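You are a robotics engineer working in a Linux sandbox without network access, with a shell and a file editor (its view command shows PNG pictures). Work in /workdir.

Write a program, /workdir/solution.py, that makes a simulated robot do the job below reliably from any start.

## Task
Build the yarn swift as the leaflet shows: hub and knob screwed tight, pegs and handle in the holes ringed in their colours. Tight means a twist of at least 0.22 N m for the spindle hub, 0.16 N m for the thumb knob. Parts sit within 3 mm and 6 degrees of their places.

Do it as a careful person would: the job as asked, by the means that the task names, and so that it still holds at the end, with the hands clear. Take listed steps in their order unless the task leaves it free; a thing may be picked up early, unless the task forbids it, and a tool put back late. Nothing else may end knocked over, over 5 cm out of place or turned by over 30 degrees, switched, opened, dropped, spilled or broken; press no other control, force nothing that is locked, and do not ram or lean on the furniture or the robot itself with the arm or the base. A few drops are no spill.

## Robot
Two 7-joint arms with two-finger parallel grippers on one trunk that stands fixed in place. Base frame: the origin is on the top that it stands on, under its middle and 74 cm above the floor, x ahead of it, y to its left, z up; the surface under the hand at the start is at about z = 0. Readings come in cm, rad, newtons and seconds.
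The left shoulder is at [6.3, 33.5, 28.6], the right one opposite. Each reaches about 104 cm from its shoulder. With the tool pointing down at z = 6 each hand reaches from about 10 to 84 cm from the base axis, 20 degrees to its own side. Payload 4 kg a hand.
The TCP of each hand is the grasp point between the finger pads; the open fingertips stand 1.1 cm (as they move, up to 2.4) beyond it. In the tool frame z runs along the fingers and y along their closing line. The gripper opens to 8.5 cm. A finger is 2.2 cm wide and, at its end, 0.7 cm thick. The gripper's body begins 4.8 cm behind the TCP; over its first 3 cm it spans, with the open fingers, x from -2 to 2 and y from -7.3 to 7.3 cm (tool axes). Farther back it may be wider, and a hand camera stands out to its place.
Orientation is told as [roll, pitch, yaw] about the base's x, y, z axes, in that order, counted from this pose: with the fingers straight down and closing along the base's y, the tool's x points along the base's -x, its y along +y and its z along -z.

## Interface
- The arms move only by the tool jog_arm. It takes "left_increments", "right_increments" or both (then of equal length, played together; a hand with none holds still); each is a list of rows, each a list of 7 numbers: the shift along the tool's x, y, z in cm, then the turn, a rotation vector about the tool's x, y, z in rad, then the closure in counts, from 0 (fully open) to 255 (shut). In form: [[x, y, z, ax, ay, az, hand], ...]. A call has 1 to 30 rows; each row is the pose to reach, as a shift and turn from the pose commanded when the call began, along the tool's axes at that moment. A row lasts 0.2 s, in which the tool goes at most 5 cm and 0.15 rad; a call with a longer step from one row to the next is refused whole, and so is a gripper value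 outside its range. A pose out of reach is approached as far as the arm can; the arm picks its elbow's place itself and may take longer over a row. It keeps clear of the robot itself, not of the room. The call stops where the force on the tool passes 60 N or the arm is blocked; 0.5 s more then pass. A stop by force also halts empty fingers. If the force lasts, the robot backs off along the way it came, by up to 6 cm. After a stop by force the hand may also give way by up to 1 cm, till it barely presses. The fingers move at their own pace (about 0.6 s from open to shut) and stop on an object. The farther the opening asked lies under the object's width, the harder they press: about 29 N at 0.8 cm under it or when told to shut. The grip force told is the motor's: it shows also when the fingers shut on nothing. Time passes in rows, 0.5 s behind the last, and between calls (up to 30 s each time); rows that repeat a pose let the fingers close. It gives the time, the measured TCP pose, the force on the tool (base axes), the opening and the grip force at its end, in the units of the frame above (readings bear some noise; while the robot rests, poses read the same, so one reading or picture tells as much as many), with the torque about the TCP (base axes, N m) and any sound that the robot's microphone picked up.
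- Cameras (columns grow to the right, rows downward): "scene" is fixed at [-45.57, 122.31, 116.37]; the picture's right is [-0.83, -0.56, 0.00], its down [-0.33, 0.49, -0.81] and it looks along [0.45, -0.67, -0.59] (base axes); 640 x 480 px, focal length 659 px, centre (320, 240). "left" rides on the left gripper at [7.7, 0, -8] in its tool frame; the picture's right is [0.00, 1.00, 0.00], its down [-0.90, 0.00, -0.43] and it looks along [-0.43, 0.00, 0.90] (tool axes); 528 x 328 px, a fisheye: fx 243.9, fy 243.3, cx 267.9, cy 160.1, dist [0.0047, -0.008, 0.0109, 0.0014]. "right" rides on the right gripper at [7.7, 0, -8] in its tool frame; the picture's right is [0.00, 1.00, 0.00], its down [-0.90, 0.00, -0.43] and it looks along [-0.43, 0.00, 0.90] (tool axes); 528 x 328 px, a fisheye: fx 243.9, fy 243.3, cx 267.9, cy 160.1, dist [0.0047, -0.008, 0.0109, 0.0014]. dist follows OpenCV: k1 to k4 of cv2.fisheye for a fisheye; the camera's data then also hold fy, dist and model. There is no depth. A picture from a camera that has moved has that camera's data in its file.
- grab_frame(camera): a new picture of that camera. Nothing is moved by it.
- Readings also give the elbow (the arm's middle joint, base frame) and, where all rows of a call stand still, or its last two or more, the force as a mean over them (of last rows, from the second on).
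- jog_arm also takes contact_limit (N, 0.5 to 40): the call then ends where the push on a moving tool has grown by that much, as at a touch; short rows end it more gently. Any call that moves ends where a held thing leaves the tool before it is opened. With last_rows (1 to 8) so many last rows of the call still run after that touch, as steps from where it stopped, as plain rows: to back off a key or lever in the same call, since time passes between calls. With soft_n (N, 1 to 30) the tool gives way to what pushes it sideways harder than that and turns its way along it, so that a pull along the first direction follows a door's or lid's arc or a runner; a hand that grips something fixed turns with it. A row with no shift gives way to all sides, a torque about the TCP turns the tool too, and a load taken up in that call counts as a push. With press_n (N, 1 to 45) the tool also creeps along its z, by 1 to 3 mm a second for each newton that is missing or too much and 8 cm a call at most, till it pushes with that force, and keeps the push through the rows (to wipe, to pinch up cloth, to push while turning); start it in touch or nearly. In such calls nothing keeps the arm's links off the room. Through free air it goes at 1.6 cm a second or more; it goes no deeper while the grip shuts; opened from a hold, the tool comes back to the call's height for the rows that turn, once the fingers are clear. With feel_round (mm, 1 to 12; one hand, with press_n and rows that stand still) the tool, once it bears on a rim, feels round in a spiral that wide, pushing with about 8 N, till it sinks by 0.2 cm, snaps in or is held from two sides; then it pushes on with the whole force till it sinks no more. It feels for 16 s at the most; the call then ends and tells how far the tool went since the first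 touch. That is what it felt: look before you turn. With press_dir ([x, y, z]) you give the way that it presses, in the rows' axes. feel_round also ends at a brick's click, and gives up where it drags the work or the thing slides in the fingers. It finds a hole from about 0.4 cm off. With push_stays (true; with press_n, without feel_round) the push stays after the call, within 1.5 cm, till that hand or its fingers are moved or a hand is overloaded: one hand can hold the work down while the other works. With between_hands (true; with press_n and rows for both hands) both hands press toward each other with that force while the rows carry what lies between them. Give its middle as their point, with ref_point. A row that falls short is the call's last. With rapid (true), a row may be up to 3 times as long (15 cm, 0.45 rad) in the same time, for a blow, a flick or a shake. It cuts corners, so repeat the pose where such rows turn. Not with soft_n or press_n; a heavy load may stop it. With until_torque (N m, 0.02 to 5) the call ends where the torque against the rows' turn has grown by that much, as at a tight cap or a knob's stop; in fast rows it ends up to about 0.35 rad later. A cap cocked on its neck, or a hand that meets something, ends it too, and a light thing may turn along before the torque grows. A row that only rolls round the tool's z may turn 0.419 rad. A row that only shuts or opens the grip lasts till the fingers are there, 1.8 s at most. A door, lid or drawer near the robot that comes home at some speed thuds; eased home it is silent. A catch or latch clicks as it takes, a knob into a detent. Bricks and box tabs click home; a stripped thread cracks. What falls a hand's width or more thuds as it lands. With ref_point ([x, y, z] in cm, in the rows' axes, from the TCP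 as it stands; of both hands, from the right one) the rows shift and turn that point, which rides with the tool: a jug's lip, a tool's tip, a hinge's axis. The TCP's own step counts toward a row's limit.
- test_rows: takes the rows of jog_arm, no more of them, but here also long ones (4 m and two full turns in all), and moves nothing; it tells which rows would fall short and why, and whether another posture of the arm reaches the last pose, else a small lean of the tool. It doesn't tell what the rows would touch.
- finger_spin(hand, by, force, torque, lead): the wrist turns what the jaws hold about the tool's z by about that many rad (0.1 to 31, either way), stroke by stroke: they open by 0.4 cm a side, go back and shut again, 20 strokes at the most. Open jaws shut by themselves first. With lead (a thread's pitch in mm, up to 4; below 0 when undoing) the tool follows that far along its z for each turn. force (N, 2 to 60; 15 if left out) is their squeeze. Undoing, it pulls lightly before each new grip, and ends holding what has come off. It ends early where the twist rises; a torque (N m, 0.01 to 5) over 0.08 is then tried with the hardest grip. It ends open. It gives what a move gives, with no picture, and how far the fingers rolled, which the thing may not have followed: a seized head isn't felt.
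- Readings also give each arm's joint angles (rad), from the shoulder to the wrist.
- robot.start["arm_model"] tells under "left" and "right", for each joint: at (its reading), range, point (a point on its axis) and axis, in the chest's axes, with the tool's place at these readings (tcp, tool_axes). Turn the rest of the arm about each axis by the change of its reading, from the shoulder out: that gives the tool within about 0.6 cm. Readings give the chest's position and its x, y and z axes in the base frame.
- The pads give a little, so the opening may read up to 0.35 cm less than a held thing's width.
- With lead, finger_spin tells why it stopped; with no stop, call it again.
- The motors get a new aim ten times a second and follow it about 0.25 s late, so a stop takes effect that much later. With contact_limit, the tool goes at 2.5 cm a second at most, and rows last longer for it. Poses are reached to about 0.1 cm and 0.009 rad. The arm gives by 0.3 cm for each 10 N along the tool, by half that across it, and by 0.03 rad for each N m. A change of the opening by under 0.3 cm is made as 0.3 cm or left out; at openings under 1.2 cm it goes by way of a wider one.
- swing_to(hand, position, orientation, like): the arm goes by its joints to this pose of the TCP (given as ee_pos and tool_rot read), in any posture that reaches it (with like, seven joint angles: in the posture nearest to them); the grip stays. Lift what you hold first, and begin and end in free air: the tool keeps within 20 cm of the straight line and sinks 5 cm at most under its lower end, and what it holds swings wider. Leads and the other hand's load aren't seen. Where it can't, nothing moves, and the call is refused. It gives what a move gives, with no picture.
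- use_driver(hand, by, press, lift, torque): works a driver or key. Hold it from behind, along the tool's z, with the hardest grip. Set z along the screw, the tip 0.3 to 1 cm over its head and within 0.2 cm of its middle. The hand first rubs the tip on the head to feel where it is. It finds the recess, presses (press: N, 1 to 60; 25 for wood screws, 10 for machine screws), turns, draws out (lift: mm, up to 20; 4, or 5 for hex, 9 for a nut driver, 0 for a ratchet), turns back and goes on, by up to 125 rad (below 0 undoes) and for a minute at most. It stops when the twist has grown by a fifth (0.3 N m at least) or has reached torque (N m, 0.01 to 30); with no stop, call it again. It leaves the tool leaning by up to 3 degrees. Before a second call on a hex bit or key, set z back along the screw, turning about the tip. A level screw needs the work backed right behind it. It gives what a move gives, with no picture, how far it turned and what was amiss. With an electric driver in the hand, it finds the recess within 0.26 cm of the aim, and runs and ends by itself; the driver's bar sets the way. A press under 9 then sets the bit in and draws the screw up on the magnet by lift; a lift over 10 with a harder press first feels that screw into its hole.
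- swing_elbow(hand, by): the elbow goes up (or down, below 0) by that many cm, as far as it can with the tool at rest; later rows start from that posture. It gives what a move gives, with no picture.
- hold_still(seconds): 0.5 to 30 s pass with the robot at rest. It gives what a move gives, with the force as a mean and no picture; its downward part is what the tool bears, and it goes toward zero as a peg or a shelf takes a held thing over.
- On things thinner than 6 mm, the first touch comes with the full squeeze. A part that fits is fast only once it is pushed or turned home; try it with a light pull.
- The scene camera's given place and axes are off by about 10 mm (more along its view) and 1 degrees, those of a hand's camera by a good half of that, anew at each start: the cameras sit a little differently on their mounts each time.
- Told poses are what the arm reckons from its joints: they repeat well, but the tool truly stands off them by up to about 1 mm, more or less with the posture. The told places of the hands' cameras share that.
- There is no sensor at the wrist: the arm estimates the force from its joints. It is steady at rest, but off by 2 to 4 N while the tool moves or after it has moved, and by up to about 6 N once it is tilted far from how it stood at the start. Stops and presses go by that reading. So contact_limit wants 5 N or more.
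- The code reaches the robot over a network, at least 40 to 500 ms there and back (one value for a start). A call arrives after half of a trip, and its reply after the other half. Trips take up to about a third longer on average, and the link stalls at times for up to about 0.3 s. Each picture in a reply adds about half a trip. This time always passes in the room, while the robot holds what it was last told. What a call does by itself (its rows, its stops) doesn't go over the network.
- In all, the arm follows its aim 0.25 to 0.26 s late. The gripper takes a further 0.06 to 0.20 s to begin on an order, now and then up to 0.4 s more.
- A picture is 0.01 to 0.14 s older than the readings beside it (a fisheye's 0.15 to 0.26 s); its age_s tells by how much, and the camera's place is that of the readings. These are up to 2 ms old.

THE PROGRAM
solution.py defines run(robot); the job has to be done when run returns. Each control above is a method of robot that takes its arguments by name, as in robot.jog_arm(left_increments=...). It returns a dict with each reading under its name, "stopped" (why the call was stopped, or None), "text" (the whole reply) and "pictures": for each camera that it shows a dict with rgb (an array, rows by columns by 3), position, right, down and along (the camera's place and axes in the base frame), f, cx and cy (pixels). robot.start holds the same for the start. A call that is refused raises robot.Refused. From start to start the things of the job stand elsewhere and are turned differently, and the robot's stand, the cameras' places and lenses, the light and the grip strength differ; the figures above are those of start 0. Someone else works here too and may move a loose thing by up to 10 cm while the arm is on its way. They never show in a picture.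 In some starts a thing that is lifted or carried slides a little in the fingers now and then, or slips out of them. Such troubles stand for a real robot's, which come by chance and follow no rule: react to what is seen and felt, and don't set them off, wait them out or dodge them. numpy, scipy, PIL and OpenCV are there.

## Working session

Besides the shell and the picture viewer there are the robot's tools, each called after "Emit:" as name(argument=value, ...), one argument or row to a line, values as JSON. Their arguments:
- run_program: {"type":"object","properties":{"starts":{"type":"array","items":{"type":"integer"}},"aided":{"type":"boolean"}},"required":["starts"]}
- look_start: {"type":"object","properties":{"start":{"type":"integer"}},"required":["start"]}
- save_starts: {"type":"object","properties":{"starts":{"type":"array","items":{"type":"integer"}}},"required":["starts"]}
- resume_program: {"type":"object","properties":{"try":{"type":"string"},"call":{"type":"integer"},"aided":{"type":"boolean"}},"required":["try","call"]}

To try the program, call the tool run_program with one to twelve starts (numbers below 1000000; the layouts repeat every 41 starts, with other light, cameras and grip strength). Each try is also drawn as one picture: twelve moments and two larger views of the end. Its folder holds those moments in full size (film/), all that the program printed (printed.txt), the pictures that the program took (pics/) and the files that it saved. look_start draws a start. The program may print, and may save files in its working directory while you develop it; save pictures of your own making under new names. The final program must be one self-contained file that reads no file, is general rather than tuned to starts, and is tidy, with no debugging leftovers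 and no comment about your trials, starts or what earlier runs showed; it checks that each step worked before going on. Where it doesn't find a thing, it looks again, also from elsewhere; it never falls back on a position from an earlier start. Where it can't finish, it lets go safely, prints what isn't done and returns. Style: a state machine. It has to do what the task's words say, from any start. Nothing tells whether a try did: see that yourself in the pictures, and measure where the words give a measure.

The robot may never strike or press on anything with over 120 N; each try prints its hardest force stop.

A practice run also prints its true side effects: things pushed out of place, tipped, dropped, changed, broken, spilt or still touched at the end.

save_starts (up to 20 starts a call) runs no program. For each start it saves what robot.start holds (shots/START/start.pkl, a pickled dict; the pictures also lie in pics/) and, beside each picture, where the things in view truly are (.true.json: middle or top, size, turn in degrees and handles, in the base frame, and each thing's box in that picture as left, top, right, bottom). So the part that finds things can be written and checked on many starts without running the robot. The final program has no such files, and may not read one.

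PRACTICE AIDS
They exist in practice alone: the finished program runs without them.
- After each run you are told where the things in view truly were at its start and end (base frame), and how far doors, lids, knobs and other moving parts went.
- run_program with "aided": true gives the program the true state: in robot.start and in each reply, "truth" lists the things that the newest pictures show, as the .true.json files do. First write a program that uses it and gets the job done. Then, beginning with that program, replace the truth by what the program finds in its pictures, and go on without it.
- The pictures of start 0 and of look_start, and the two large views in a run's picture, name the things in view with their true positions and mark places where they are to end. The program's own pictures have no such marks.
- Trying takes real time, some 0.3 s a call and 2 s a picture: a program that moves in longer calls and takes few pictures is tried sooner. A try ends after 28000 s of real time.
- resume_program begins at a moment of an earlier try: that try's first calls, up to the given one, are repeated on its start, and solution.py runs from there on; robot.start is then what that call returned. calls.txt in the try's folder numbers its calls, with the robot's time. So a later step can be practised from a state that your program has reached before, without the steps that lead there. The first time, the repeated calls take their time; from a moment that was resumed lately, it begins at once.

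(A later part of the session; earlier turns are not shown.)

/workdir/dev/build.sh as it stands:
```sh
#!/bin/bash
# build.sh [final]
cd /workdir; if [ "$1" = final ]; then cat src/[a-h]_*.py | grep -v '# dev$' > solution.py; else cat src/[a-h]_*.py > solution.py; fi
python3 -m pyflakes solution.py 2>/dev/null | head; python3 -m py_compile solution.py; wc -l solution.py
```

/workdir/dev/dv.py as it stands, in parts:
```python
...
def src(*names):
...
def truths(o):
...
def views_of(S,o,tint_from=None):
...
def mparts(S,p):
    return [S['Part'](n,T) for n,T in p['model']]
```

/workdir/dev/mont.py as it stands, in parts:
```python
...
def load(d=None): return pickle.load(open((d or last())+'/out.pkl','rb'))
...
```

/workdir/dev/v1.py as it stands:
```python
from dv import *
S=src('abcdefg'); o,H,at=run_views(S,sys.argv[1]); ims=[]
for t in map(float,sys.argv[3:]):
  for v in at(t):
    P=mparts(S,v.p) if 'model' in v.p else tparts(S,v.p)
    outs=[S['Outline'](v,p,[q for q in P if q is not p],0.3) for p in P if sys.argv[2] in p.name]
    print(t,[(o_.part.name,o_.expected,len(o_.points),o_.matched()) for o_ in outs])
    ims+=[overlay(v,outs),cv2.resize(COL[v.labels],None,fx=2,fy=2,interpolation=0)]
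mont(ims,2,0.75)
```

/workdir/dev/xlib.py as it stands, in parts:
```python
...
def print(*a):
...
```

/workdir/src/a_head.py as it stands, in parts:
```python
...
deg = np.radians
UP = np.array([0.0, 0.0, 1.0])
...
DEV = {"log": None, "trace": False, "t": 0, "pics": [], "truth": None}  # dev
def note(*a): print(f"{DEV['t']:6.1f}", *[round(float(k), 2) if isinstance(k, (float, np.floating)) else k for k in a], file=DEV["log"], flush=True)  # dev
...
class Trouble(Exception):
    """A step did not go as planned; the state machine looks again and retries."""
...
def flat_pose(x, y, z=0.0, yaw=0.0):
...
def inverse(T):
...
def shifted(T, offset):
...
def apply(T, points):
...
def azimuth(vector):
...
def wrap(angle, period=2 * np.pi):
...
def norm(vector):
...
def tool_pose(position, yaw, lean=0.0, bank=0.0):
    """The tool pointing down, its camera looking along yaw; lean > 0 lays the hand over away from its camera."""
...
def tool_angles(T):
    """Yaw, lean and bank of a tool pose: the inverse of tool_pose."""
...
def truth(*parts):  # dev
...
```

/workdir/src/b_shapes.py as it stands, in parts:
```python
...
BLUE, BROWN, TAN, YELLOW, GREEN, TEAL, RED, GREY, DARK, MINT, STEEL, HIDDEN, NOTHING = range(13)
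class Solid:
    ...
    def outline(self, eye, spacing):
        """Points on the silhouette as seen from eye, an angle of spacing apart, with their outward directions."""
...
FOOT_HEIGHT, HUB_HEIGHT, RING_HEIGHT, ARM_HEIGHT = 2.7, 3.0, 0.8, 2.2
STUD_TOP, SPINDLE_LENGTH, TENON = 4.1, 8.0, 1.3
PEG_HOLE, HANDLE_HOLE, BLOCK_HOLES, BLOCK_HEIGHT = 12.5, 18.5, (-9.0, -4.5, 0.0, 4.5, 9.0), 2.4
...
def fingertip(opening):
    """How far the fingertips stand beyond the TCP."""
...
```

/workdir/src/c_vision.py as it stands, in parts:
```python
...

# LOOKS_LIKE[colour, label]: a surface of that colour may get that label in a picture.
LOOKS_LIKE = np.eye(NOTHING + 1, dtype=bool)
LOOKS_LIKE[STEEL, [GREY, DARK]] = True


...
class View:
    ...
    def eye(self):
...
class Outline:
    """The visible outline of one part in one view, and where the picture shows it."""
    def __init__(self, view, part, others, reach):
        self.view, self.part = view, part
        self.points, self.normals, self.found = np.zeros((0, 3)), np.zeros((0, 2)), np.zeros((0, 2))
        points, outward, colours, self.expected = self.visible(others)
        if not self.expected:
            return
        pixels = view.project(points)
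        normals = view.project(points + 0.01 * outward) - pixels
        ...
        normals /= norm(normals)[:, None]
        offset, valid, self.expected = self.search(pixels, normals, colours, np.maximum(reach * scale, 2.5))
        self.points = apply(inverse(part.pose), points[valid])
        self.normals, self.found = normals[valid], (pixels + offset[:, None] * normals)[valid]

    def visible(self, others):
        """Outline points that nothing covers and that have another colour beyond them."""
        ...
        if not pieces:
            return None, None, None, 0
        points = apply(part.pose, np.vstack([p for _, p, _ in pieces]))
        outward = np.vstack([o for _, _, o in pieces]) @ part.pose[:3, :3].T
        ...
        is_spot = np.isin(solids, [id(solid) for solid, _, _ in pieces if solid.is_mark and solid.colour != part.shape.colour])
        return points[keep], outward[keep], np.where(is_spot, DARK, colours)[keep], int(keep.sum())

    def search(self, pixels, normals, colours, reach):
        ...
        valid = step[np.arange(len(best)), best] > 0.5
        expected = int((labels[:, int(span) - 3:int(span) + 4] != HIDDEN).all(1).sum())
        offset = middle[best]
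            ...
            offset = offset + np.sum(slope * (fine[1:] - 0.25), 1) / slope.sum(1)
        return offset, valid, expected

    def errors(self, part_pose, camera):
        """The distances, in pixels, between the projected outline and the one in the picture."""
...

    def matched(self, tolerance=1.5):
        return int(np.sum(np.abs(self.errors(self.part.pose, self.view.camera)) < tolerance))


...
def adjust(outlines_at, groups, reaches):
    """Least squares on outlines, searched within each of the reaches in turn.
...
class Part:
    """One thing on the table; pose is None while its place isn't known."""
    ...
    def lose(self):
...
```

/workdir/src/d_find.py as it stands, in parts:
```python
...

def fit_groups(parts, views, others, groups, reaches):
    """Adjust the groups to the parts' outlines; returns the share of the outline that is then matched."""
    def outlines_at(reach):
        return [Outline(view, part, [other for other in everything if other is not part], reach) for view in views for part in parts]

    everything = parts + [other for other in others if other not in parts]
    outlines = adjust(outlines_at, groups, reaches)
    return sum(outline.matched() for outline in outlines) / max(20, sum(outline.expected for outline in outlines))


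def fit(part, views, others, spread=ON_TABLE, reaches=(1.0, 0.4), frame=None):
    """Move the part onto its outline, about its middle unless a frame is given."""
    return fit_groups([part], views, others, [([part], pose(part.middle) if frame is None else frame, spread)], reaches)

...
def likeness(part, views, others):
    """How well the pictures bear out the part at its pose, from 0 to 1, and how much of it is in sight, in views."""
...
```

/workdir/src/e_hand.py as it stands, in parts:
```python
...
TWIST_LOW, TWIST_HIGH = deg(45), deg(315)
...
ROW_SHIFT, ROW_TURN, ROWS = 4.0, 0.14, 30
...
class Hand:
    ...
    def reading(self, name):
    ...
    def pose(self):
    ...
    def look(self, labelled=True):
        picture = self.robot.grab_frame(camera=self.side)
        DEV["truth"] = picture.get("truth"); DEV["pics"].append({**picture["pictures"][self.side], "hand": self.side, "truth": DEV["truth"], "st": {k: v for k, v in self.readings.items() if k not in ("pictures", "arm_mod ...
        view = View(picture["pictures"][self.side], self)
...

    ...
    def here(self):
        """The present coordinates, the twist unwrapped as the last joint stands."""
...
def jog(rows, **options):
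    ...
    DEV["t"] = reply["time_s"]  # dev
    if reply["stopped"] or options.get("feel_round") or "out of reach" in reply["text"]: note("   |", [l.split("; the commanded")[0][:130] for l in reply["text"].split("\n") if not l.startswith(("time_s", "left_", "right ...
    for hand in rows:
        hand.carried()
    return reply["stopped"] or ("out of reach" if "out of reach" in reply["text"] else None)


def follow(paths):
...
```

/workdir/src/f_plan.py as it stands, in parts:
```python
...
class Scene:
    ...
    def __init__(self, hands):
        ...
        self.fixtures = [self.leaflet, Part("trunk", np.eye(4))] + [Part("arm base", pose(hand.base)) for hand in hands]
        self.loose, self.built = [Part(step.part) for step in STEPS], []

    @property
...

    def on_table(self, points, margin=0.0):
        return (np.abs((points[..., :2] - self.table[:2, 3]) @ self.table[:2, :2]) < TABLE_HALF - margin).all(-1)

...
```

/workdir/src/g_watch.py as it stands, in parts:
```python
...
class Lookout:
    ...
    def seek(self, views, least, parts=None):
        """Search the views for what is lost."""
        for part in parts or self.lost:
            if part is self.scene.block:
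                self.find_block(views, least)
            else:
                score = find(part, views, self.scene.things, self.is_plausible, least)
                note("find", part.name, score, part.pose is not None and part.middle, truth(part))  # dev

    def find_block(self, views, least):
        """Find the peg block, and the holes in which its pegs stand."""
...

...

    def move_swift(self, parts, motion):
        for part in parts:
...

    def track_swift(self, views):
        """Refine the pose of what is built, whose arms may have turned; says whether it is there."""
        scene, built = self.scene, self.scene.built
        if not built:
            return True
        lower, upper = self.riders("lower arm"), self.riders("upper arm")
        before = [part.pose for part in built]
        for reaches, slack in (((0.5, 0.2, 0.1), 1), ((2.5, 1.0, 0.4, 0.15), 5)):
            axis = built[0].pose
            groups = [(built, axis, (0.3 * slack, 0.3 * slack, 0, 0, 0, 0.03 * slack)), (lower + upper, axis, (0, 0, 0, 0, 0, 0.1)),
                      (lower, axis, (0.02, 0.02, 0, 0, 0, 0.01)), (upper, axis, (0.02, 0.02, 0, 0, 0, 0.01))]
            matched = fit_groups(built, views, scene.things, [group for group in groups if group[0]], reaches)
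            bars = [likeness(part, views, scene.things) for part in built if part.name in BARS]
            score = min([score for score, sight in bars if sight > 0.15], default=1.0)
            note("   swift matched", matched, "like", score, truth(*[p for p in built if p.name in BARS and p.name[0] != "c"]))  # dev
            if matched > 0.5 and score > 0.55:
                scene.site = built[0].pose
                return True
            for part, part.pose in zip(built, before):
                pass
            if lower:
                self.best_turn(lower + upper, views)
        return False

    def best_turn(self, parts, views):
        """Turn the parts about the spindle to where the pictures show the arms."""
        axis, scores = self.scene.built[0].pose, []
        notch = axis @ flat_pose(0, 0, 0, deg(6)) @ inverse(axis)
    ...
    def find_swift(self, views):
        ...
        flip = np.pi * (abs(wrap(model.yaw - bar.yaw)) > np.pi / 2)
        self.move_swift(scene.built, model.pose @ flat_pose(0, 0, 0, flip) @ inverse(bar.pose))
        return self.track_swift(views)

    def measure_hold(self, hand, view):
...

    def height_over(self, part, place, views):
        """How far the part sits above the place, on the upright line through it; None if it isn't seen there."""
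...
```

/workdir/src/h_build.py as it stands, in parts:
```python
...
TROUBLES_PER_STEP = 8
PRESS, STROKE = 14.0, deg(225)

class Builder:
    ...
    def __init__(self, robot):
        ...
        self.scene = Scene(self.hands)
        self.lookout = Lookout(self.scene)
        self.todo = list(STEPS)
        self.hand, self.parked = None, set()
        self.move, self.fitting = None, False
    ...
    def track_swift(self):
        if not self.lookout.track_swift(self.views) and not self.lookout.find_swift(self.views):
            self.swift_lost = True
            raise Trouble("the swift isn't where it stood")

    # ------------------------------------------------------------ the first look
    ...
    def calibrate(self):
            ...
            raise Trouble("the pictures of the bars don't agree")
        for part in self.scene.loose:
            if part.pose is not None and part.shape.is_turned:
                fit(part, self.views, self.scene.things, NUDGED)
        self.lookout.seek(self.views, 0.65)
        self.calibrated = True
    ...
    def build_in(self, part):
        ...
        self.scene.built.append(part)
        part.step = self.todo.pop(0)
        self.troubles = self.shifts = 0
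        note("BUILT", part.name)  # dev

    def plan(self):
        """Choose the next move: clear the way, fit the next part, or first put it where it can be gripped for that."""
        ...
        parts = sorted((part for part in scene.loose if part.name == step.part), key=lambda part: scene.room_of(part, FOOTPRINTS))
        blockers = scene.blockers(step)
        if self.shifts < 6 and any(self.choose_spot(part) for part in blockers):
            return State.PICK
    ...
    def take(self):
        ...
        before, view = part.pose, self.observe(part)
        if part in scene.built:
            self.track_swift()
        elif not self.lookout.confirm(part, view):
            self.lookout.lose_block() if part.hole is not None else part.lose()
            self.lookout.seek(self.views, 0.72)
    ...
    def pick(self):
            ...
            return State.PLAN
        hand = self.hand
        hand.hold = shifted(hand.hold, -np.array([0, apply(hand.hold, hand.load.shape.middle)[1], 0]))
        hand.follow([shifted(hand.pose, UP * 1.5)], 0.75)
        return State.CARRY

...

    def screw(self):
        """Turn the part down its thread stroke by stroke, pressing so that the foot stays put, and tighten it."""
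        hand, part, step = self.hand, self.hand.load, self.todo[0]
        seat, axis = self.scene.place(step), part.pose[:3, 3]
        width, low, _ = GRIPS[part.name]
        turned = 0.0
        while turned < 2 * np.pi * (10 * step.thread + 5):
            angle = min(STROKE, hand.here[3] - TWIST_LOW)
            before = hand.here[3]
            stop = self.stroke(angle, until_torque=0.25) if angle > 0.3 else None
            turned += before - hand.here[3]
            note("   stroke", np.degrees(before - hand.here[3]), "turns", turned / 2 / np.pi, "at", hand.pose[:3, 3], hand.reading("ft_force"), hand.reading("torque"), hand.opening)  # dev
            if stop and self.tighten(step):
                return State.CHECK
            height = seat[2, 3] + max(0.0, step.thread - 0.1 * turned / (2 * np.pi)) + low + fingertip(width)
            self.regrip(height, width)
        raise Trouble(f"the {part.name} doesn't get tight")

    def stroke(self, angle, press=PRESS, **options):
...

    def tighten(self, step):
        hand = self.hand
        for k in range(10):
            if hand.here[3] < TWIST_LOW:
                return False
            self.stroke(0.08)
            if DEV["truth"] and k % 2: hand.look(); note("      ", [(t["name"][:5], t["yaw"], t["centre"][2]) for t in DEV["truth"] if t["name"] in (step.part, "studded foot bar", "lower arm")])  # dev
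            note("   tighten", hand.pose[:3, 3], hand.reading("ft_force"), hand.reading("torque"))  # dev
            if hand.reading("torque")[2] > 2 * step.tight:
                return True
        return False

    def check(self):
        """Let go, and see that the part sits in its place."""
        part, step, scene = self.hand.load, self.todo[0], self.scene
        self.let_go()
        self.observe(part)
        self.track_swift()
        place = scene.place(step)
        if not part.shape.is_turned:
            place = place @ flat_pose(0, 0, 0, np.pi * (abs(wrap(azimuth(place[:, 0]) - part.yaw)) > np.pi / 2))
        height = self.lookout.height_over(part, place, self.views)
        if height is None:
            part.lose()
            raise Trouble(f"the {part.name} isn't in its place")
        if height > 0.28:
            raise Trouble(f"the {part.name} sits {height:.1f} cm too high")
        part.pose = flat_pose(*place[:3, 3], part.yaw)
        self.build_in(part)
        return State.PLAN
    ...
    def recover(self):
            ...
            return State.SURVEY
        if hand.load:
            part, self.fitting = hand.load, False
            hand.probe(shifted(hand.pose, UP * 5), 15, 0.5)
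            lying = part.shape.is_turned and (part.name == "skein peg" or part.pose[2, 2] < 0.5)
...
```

View /workdir/dev/a.png

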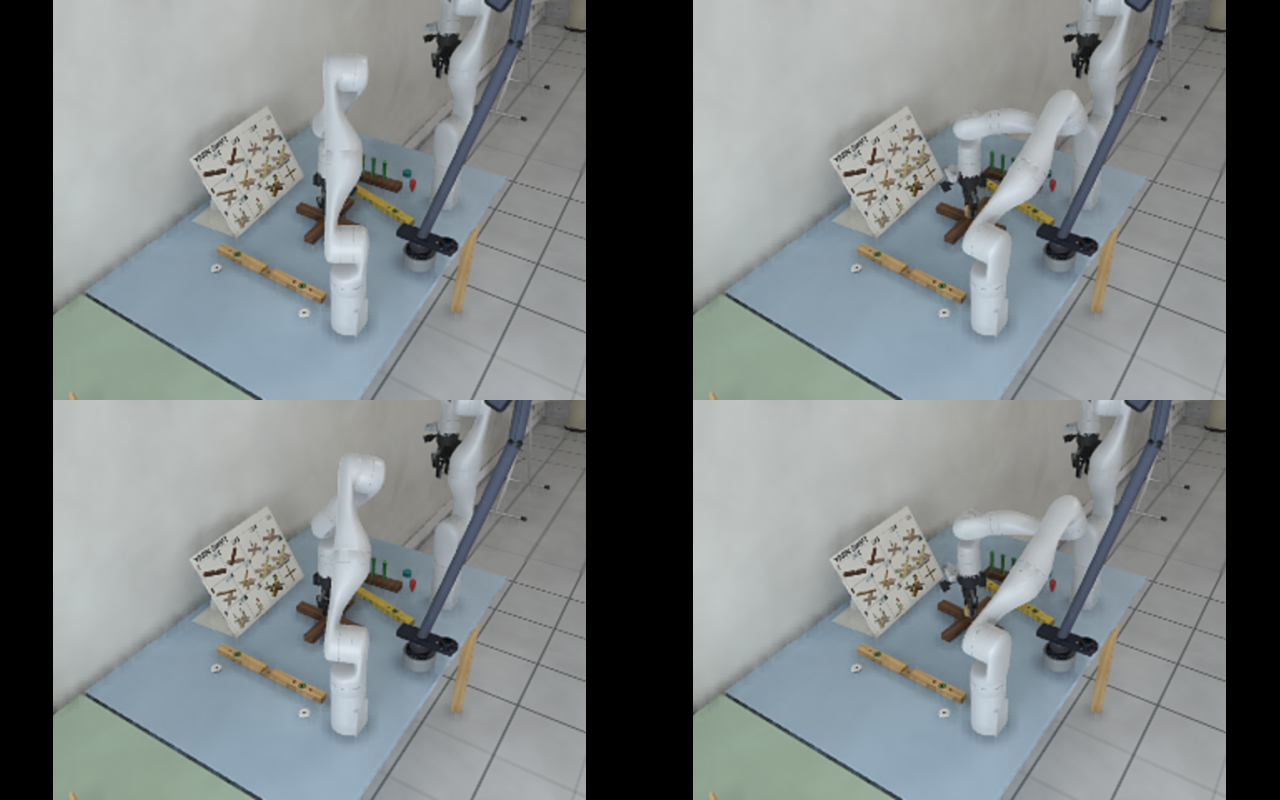

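```bash
cd /workdir/dev; sed -i "s/p\['model'\]/p['parts']/" dv.py; sed -i "s/'model' in v.p/'parts' in v.p/" v1.py; python3 v1.py 019_start28 foot 123.1 157.2 306.1
```

```text
123.1 [('studded foot bar', 185, 125, 45), ('cross foot bar', 126, 127, 83)]
157.2 [('studded foot bar', 164, 107, 30), ('cross foot bar', 128, 130, 67)]
306.1 [('studded foot bar', 159, 159, 124), ('cross foot bar', 109, 112, 95)]
```

View /workdir/dev/a.png

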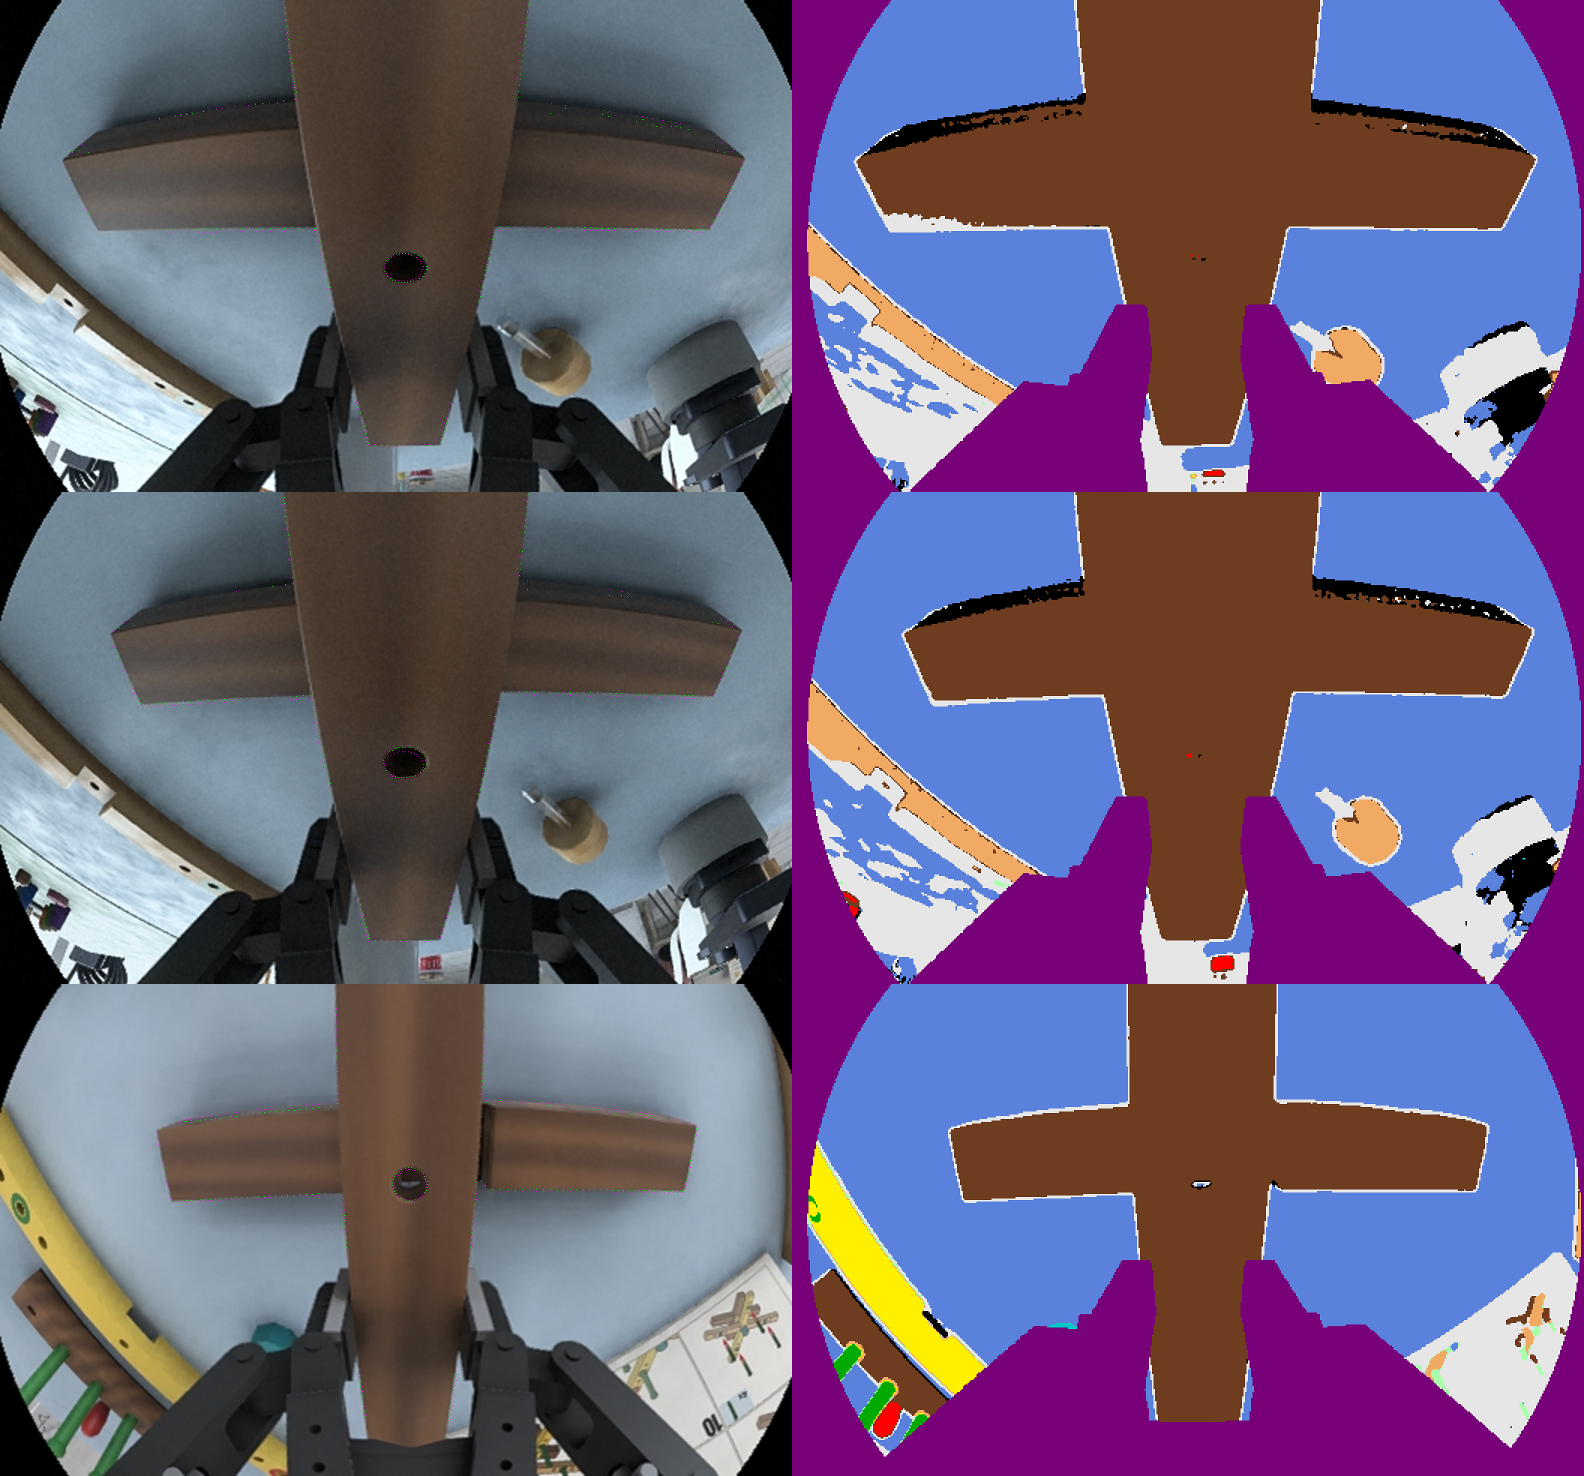

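```bash
cd /workdir; python3 - <<'E'
def sub(p,*pairs):
    s=open(p).read()
    for a,b in zip(pairs[::2],pairs[1::2]):
        assert s.count(a)==1,(p,a,s.count(a))
        s=s.replace(a,b)
    open(p,'w').write(s)
open('dev/ed.py','w').write('''def sub(p,*pairs):
    p='/workdir/src/'+p; s=open(p).read()
    for a,b in zip(pairs[::2],pairs[1::2]):
        assert s.count(a)==1,(p,a,s.count(a))
        s=s.replace(a,b)
    open(p,'w').write(s)
def fn(p,name,new):
    """replace the def called name (up to the next def/class/comment rule at the same or lower indent)"""
    import re
    p='/workdir/src/'+p; s=open(p).read()
    m=list(re.finditer(r'^( *)def %s\\('%name,s,re.M)); assert len(m)==1,(name,len(m)); m=m[0]
    n=re.compile(r'\\n+^ {0,%d}[^ \\n]'%len(m.group(1)),re.M).search(s,m.end())
    e=n.start() if n else len(s)-1
    open(p,'w').write(s[:m.start()]+new.strip('\\n')+s[e:])
''')
E
cd dev; python3 - <<'E'
from ed import *
sub('c_vision.py',
'''# LOOKS_LIKE[colour, label]: a surface of that colour may get that label in a picture.
LOOKS_LIKE = np.eye(NOTHING + 1, dtype=bool)
LOOKS_LIKE[STEEL, [GREY, DARK]] = True
''','''# LOOKS_LIKE[colour, label]: how well that label in a picture suits a surface of that colour.
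LOOKS_LIKE = np.eye(NOTHING + 1)
LOOKS_LIKE[STEEL, [GREY, DARK]] = 1.0
LOOKS_LIKE[BROWN, DARK] = 0.8
''',
'''        self.points, self.normals, self.found = np.zeros((0, 3)), np.zeros((0, 2)), np.zeros((0, 2))
        points, outward, colours, self.expected = self.visible(others)
        if not self.expected:
            return
''','''        self.points = np.zeros((0, 3))
        self.normals = self.found = self.facing = self.sought = np.zeros((0, 2))
        points, outward, colours = self.visible(others)
        if not len(points):
            return
''',
'''        offset, valid, self.expected = self.search(pixels, normals, colours, np.maximum(reach * scale, 2.5))
        self.points = apply(inverse(part.pose), points[valid])
''','''        offset, valid, in_sight = self.search(pixels, normals, colours, np.maximum(reach * scale, 2.5))
        self.points = apply(inverse(part.pose), points[valid])
        self.facing, self.sought = outward[valid, :2], outward[in_sight | valid, :2]
''',
"            return None, None, None, 0\n","            return (), (), ()\n",
"np.where(is_spot, DARK, colours)[keep], int(keep.sum())","np.where(is_spot, DARK, colours)[keep]",
"expected = int((labels[:, int(span) - 3:int(span) + 4] != HIDDEN).all(1).sum())","in_sight = (labels[:, int(span) - 3:int(span) + 4] != HIDDEN).all(1)",
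"return offset, valid, expected","return offset, valid, in_sight",
'''    def matched(self, tolerance=1.5):
        return int(np.sum(np.abs(self.errors(self.part.pose, self.view.camera)) < tolerance))
''','''    def matched(self):
        """Which way the outline faces, seen from above, at each point that the picture bears out."""
        tolerance = np.maximum(1.5, 0.09 * self.view.focal[0] / norm(apply(self.part.pose, self.points) - self.view.eye))
        return self.facing[np.abs(self.errors(self.part.pose, self.view.camera)) < tolerance]
''')
fn('d_find.py','fit_groups','''
def fit_groups(parts, views, others, groups, reaches):
    """Adjust the groups to the parts' outlines; returns the share then matched, in all and in the worst direction, as a mean."""
    def outlines_at(reach):
        return [Outline(view, part, [other for other in everything if other is not part], reach) for view in views for part in parts]

    everything = parts + [other for other in others if other not in parts]
    outlines = adjust(outlines_at, groups, reaches)
    sought = np.vstack([np.zeros((0, 2))] + [outline.sought for outline in outlines])
    matched = np.vstack([np.zeros((0, 2))] + [outline.matched() for outline in outlines])
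    share, prior = len(matched) / max(20, len(sought)), 4 * np.eye(2)
    return (share + np.linalg.eigvals(np.linalg.solve(sought.T @ sought + prior, matched.T @ matched + share * prior)).real.min()) / 2
''')
sub('e_hand.py','''"t": DEV["t"]})  # dev''','''"t": DEV["t"], "correction": self.correction, "parts": [(p.name, p.pose) for p in DEV["scene"].things]})  # dev''')
sub('h_build.py','''        self.lookout = Lookout(self.scene)
''','''        self.lookout = Lookout(self.scene)
        DEV["scene"] = self.scene  # dev
''')
E
sed -i 's/o_.expected,len(o_.points),o_.matched()/len(o_.sought),len(o_.points),len(o_.matched())/' v1.py
cat > t9.py <<'E'
from dv import *
S=src('abcdefg'); S['DEV']['log']=sys.stdout
for r in sys.argv[1:]:
    o=load('/workdir/runs/'+r)[:6]; V,H=views_of(S,o)
    V=[]
    for p in o:
        f=H[p['hand']]; f.opening=p['st'][p['hand']+'_width']; V.append(S['View'](p,f)); f.base=np.array([6,33 if f.side=='left' else -33,0])
    S['DEV']['truth']=truths(o); sc=S['Scene'](list(H.values())); L=S['Lookout'](sc)
    import io; S['DEV']['log']=io.StringIO(); t=time.time(); L.survey(V)
    rows=[]
    for l in S['DEV']['log'].getvalue().split('\n'):
        m=re.search(r'find (\D+) ([\d.]+) .*\[\w+ \[(.*?)\]',l)
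        if m: rows.append(f"{m.group(1).split()[0][:4]} {m.group(2)} {np.linalg.norm(np.array(m.group(3).split(),float)):.1f}")
        elif l: rows.append(l)
    print(r,round(time.time()-t),' | '.join(rows))
E
python3 t9.py 017_start{11,13,15,2,20,22} & python3 t9.py 017_start{23,24,3,4,7,8}; wait
```

```text
017_start23 7 uppe 0.96 0.3 | lowe 0.93 0.3 | bloc 0.98 0.3 | stud 0.98 0.1 | cros 0.94 0.1 | spin 0.82 0.5 | thum 0.83 0.2 | wind 0.88 0.1 | bear 0.97 0.3 | bear 0.96 0.4
017_start24 7 uppe 0.97 0.1 | lowe 0.96 0.2 | bloc 0.97 0.1 | stud 0.96 0.1 | cros 0.99 0.2 | spin 0.84 0.5 | thum 0.88 0.1 | wind 0.89 0.1 | bear 0.98 0.2 | bear 0.94 0.2
017_start3 6 uppe 0.98 0.0 | lowe 0.89 0.1 | bloc 0.96 0.1 | stud 0.95 0.1 | cros 0.98 0.1 | spin 0.87 0.1 | thum 0.84 0.2 | wind 0.89 0.1 | bear 0.94 0.2 | bear 0.88 0.1
017_start4 7 uppe 0.96 0.1 | lowe 0.94 0.1 | bloc 0.95 0.2 | stud 0.97 0.2 | cros 0.94 0.2 | spin 0.95 0.1 | thum 0.84 0.1 | wind 0.89 0.2 | bear 0.94 0.1 | bear 0.88 0.2
017_start7 6 uppe 0.96 0.1 | lowe 0.92 0.1 | bloc 0.94 0.1 | stud 0.96 0.1 | cros 0.94 0.1 | spin 0.88 0.2 | thum 0.85 0.1 | wind 0.87 0.2 | bear 0.97 0.0 | bear 0.93 0.1
017_start8 7 uppe 0.94 0.1 | lowe 0.93 0.1 | bloc 0.97 0.2 | stud 0.96 0.2 | cros 0.98 0.1 | spin 0.82 0.2 | thum 0.86 0.1 | wind 0.88 0.1 | bear 0.95 0.1 | bear 0.87 0.3
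017_start11 7 uppe 0.94 0.2 | lowe 0.9 0.1 | bloc 0.96 0.0 | stud 0.97 0.1 | cros 0.98 0.1 | spin 0.89 0.1 | thum 0.88 0.2 | wind 0.87 0.2 | bear 0.95 0.1 |    0.0 find bearing ring 0.0 False 
017_start13 7 uppe 0.97 0.1 | lowe 0.96 0.3 | bloc 0.99 0.1 | stud 0.97 0.1 | cros 0.89 0.4 | spin 0.88 0.1 | thum 0.87 0.1 | wind 0.89 0.2 | bear 0.97 0.2 | bear 0.97 0.3
017_start15 7 uppe 0.97 0.2 | lowe 0.9 0.3 | bloc 0.97 0.1 | stud 0.96 0.1 | cros 0.87 0.3 | spin 0.89 0.4 | thum 0.83 0.1 | wind 0.88 0.1 | bear 0.98 0.2 | bear 0.86 0.3
017_start2 7 uppe 0.97 0.1 | lowe 0.9 0.0 | bloc 0.96 0.0 | stud 0.97 0.1 | cros 0.89 0.1 | spin 0.92 0.1 | thum 0.83 0.1 | wind 0.89 0.1 | bear 0.98 0.1 | bear 0.95 0.0
017_start20 7 uppe 0.95 0.1 | lowe 0.84 0.1 | bloc 0.98 0.1 | stud 0.97 0.2 | cros 0.97 0.2 | spin 0.79 0.1 | thum 0.82 0.1 | wind 0.88 0.2 | bear 0.98 0.1 | bear 0.96 0.3
017_start22 7 uppe 0.97 0.1 | lowe 0.94 0.2 | bloc 0.93 0.0 | stud 0.98 0.1 | cros 0.97 0.1 | spin 0.75 5.3 | thum 0.87 0.2 | wind 0.89 0.1 | bear 0.98 0.2 | bear 0.89 0.4
```

```bash
cd /workdir/dev; python3 - <<'E'
from ed import *
fn('g_watch.py','track_swift','''
    def track_swift(self, views):
        """Refine the pose of what is built, whose arms may have turned; says whether it is there."""
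        scene, built = self.scene, self.scene.built
        if not built:
            return True
        lower, upper = self.riders("lower arm"), self.riders("upper arm")
        before = [part.pose for part in built]
        best = (0.0, before)
        for reaches, slack in (((0.5, 0.2, 0.1), 1), ((2.5, 1.0, 0.4, 0.15), 5)):
            self.set_swift(before)
            if lower and slack > 1:
                self.best_turn(lower + upper, views)
            axis = built[0].pose
            groups = [(built, axis, (0.3 * slack, 0.3 * slack, 0, 0, 0, 0.03 * slack)), (lower + upper, axis, (0, 0, 0, 0, 0, 0.1)),
                      (lower, axis, (0.02, 0.02, 0, 0, 0, 0.01)), (upper, axis, (0.02, 0.02, 0, 0, 0, 0.01))]
            matched = fit_groups(built, views, scene.things, [group for group in groups if group[0]], reaches)
            bars = [likeness(part, views, scene.things) for part in built if part.name in BARS]
            score = min([score for score, sight in bars if sight > 0.15], default=1.0)
            note("   swift matched", matched, "like", score, truth(*[p for p in built if p.name in BARS and p.name[0] != "c"]))  # dev
            if score > 0.55 and matched > max(0.45, best[0] + 0.05):
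                best = (matched, [part.pose for part in built])
            if best[0] > 0.7:
                break
        self.set_swift(best[1])
        return best[0] > 0
''')
fn('g_watch.py','move_swift','''
    def set_swift(self, poses):
        for part, T in zip(self.scene.built, poses):
            part.pose = T
        self.scene.site = poses[0]

    def move_swift(self, parts, motion):
        self.set_swift([motion @ part.pose if part in parts else part.pose for part in self.scene.built])
''')
sub('g_watch.py','''        self.move_swift(scene.built, model.pose @ flat_pose(0, 0, 0, flip) @ inverse(bar.pose))
        return self.track_swift(views)
''','''        shift = model.pose @ flat_pose(0, 0, 0, flip) @ inverse(bar.pose)
        self.move_swift(scene.built, shift)
        found = self.track_swift(views)
        if not found:
            self.move_swift(scene.built, inverse(shift))
        return found
''',
'''        for part in parts or self.lost:
            if part is self.scene.block:
                self.find_block(views, least)
            else:
''','''        for part in parts or self.lost:
            if part is self.scene.block:
                self.find_block(views, least)
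            elif not self.find_in_place(part, views):
''',
'''    def find_block(self''','''    def find_in_place(self, part, views):
        """Look for a part that was lost near its place in the swift."""
        scene, step = self.scene, self.scene.todo[0]
        if part.name == step.part and step.entry and part.last_seen is not None and norm((part.last_seen - scene.place(step)[:3, 3])[:2]) < 4:
            if self.height_over(part, step, views, 0.72) is None:
                part.pose = None
        return part.pose is not None

    def find_block(self''')
fn('g_watch.py','height_over','''
    def height_over(self, part, step, views, least=0.55):
        """How far the part sits above its place, on the upright line through it; None if it isn't seen there."""
        scene, starts = self.scene, []
        others = [other for other in scene.things if other is not part]
        place = scene.place(step)
        flips = (0, np.pi) if part.name == "upper arm" else deg([0, 15, 30]) if part.name == "thumb knob" else (0,)
        for lift, flip in itertools.product(np.arange(0, step.entry + 0.3, 0.5), flips):
            part.pose = place @ flat_pose(0, 0, lift, flip)
            starts.append((likeness(part, views, others)[0] - 0.03 * lift, part.pose))
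        part.pose = max(starts, key=lambda start: start[0])[1]
        spread = (0.03, 0.03, 0.5, 0.01, 0.01, 0.01 if part.shape.is_turned and part.name != "thumb knob" else 0.2)
        matched = fit(part, views, others, spread, (0.8, 0.3, 0.1), pose(part.pose[:3, 3]))
        score, sight = likeness(part, views, others)
        note("   sits", part.name, part.pose[:3, 3] - place[:3, 3], "matched", matched, "like", score, sight, truth(part))  # dev
        return part.pose[2, 3] - place[2, 3] if matched > least - 0.1 and score > least else None
''')
sub('f_plan.py','''        self.loose, self.built = [Part(step.part) for step in STEPS], []
''','''        self.loose, self.built, self.todo = [Part(step.part) for step in STEPS], [], list(STEPS)
''',
'''    def on_table(self''','''    def lift(self, part, step):
        """How far the part stands above the step's place; infinite unless it is upright and right over it."""
        place = self.place(step)
        off = part.pose[:3, 3] - place[:3, 3]
        in_line = part.shape.is_turned or abs(wrap(part.yaw - azimuth(place[:, 0]), np.pi)) < deg(5)
        return off[2] if in_line and part.upright and norm(off[:2]) < 0.35 and off[2] > -0.4 else np.inf

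    def on_table(self''')
sub('h_build.py','''        self.todo = list(STEPS)
''','''        self.todo = self.scene.todo
''',
'''        for part in self.scene.loose:
            if part.pose is not None and part.shape.is_turned:
                fit(part, self.views, self.scene.things, NUDGED)
''','''        for part in self.scene.loose:
            if part.shape.is_turned and part.hole is None:
                part.pose = None
''',
'''        if not self.lookout.track_swift(self.views) and not self.lookout.find_swift(self.views):
            self.swift_lost = True
            raise Trouble("the swift isn't where it stood")
''','''        """Follow the swift in the last picture, or else in another one from higher up; says whether the last one did."""
        hand, lookout = self.hand, self.lookout
        if lookout.track_swift(self.views):
            return True
        hand.follow([shifted(hand.pose, UP * 9)])
        self.observe(hand.load)
        if not lookout.track_swift(self.views) and not lookout.find_swift(self.views):
            self.swift_lost = True
            raise Trouble("the swift isn't where it stood")
        return False
''',
'''        blockers = scene.blockers(step)
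''','''        for part in parts if step.entry else ():
            if not step.thread and scene.lift(part, step) < SEATED:
                self.build_in(part)
                return State.PLAN
            self.fitting = True
            if self.is_on_thread(part):
                if self.choose(part, [(0.0, part.pose)], True, lifted=False):
                    return State.PICK
                raise Trouble(f"found no way to the {part.name} on its thread")
        blockers = scene.blockers(step)
''',
'''    def plan(self):''','''    def is_on_thread(self, part):
        step = self.todo[0]
        return step.thread and part.name == step.part and self.scene.lift(part, step) < step.thread + 0.2

    def plan(self):''',
'''        part.step = self.todo.pop(0)
''','''        part.step = self.todo.pop(0)
        if part.step.entry:
            part.pose = flat_pose(*self.scene.place(part.step)[:3, 3], part.yaw)
''',
'''        if part in scene.built:
            self.track_swift()
        elif not''','''        if part in scene.built:
            if not self.track_swift():
                return False
        elif not''',
'''        hand = self.hand
        hand.hold = shifted(hand.hold''','''        hand = self.hand
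        if self.is_on_thread(hand.load):
            return State.SCREW
        hand.hold = shifted(hand.hold''',
"PRESS, STROKE = 14.0, deg(225)","PRESS, STROKE, SEATED = 13.0, deg(235), 0.28",
'''        if hand.load:
            part, self.fitting = hand.load, False
''','''        if hand.load and self.is_on_thread(hand.load):
            self.let_go()
        if hand.load:
            part, self.fitting = hand.load, False
''')
fn('h_build.py','screw','''
    def screw(self):
        """Turn the part down its thread stroke by stroke, pressing so that the foot stays put, and tighten it."""
        hand, part, step = self.hand, self.hand.load, self.todo[0]
        seat = self.scene.place(step)[2, 3]
        lift, turned = min(step.thread, part.pose[2, 3] - seat), 0.0
        while turned < 2 * np.pi * (lift / PITCH + 4):
            before = hand.here[3]
            if before - TWIST_LOW < 0.7:
                self.regrip(seat + max(0.0, lift - PITCH * turned / (2 * np.pi)))
                continue
            stop = self.stroke(min(STROKE, before - TWIST_LOW), until_torque=0.25)
            note("   stroke", np.degrees(before - hand.here[3]), "turns", turned / 2 / np.pi, "at", hand.pose[:3, 3], hand.reading("ft_force"), hand.reading("torque"), hand.opening, hand.reading("elbow"))  # dev
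            if stop and self.tighten(step):
                return State.CHECK
            turned += max(0.3, before - hand.here[3])
        raise Trouble(f"the {part.name} doesn't get tight")
''')
fn('h_build.py','stroke','''
    def stroke(self, angle, rest=0, **options):
        """Turn the load clockwise about its upright axis, pressing down."""
        hand = self.hand
        axis = pose(hand.load.pose[:3, 3])
        count = int(angle / ROW_TURN) + 1
        poses = [axis @ flat_pose(0, 0, 0, -angle * min(1, k / count)) @ inverse(axis) @ hand.pose for k in range(1, count + rest + 1)]
        return hand.jog(hand.rows(poses), press_n=PRESS, press_dir=list(-hand.pose[2, :3]), **options)
''')
fn('h_build.py','regrip','''
    def regrip(self, level):
        """Let go of the part whose underside is at that level, roll back by whole eighths of a turn and grip it again."""
        hand, part = self.hand, self.hand.load
        width, low, _ = GRIPS[part.name]
        yaw = tool_angles(hand.pose)[0]
        back = deg(45) * int((TWIST_HIGH - hand.here[3]) / deg(45))
        hand.open(width + 1.3)
        part.pose = flat_pose(*part.pose[:2, 3], level, part.yaw)
        grasp = tool_pose(part.pose[:3, 3] + UP * (low + fingertip(width)), yaw)
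        above, count = shifted(grasp, UP * 1.2), int(back / 0.25) + 1
        hand.jog(hand.rows([above @ flat_pose(0, 0, 0, -back * k / count) for k in (0, *range(count + 1))]))
        hand.jog(hand.rows([grasp @ flat_pose(0, 0, 0, -back)] * 2))
        hand.grip(part, width)
''')
fn('h_build.py','tighten','''
    def tighten(self, step):
        """Turn on a little at a time; says whether the twist, read at rest, then stays well over what is asked."""
        hand, twists = self.hand, []
        for k in range(6):
            self.stroke(0.1, rest=4, push_stays=True)
            twists.append(hand.reading("torque")[2])
            note("   tighten", hand.pose[:3, 3], np.degrees(tool_angles(hand.pose)[0]), hand.reading("ft_force"), hand.reading("torque"), hand.opening)  # dev
            if DEV["truth"]: hand.look(); note("      ", [(t["name"][:5], t["yaw"], t["centre"][2]) for t in DEV["truth"] if t["name"] in (step.part, "studded foot bar", "lower arm")], [self.robot.hold_still(seconds=s)[hand.side + "_torque"][2] for s in (0.5, 0.5, 2)])  # dev
            if k >= 1 and max(twists) < 0.15:
                return False
        return np.mean(twists[-3:]) > step.tight + 0.05
''')
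fn('h_build.py','check','''
    def check(self):
        """Let go, and see that the part sits in its place."""
        part, step = self.hand.load, self.todo[0]
        self.let_go()
        self.observe(part)
        self.track_swift()
        height = self.lookout.height_over(part, step, self.views)
        if height is None:
            part.pose = self.scene.place(step)
            part.lose()
            raise Trouble(f"the {part.name} isn't in its place")
        if height > SEATED:
            raise Trouble(f"the {part.name} sits {height:.1f} cm too high")
        self.build_in(part)
        return State.PLAN
''')
sub('b_shapes.py',"STUD_TOP, SPINDLE_LENGTH, TENON = 4.1, 8.0, 1.3","STUD_TOP, SPINDLE_LENGTH, TENON, PITCH = 4.1, 8.0, 1.3, 0.1")
sub('e_hand.py','''    if reply["stopped"] or options.get("feel_round") or "out of reach" in reply["text"]: note("   |", [l.split("; the commanded")[0][:130] for l in reply["text"].split("\\n") if not l.startswith(("time_s", "left_", "right_", "chest"))], "z", first.pose[2, 3], "F", first.reading("ft_force"))  # dev
''','''    extra = [l.split("; the commanded")[0][:130] for l in reply["text"].split("\\n") if not l.startswith(("time_s", "left_", "right_", "chest", "left joints", "right joints", "stops so far")) and "as much as was asked" not in l]  # dev
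    if extra: note("   |", extra, "z", first.pose[2, 3], "F", first.reading("ft_force"))  # dev
''')
E
cd ..; dev/build.sh
```

```text
2086 solution.py
```

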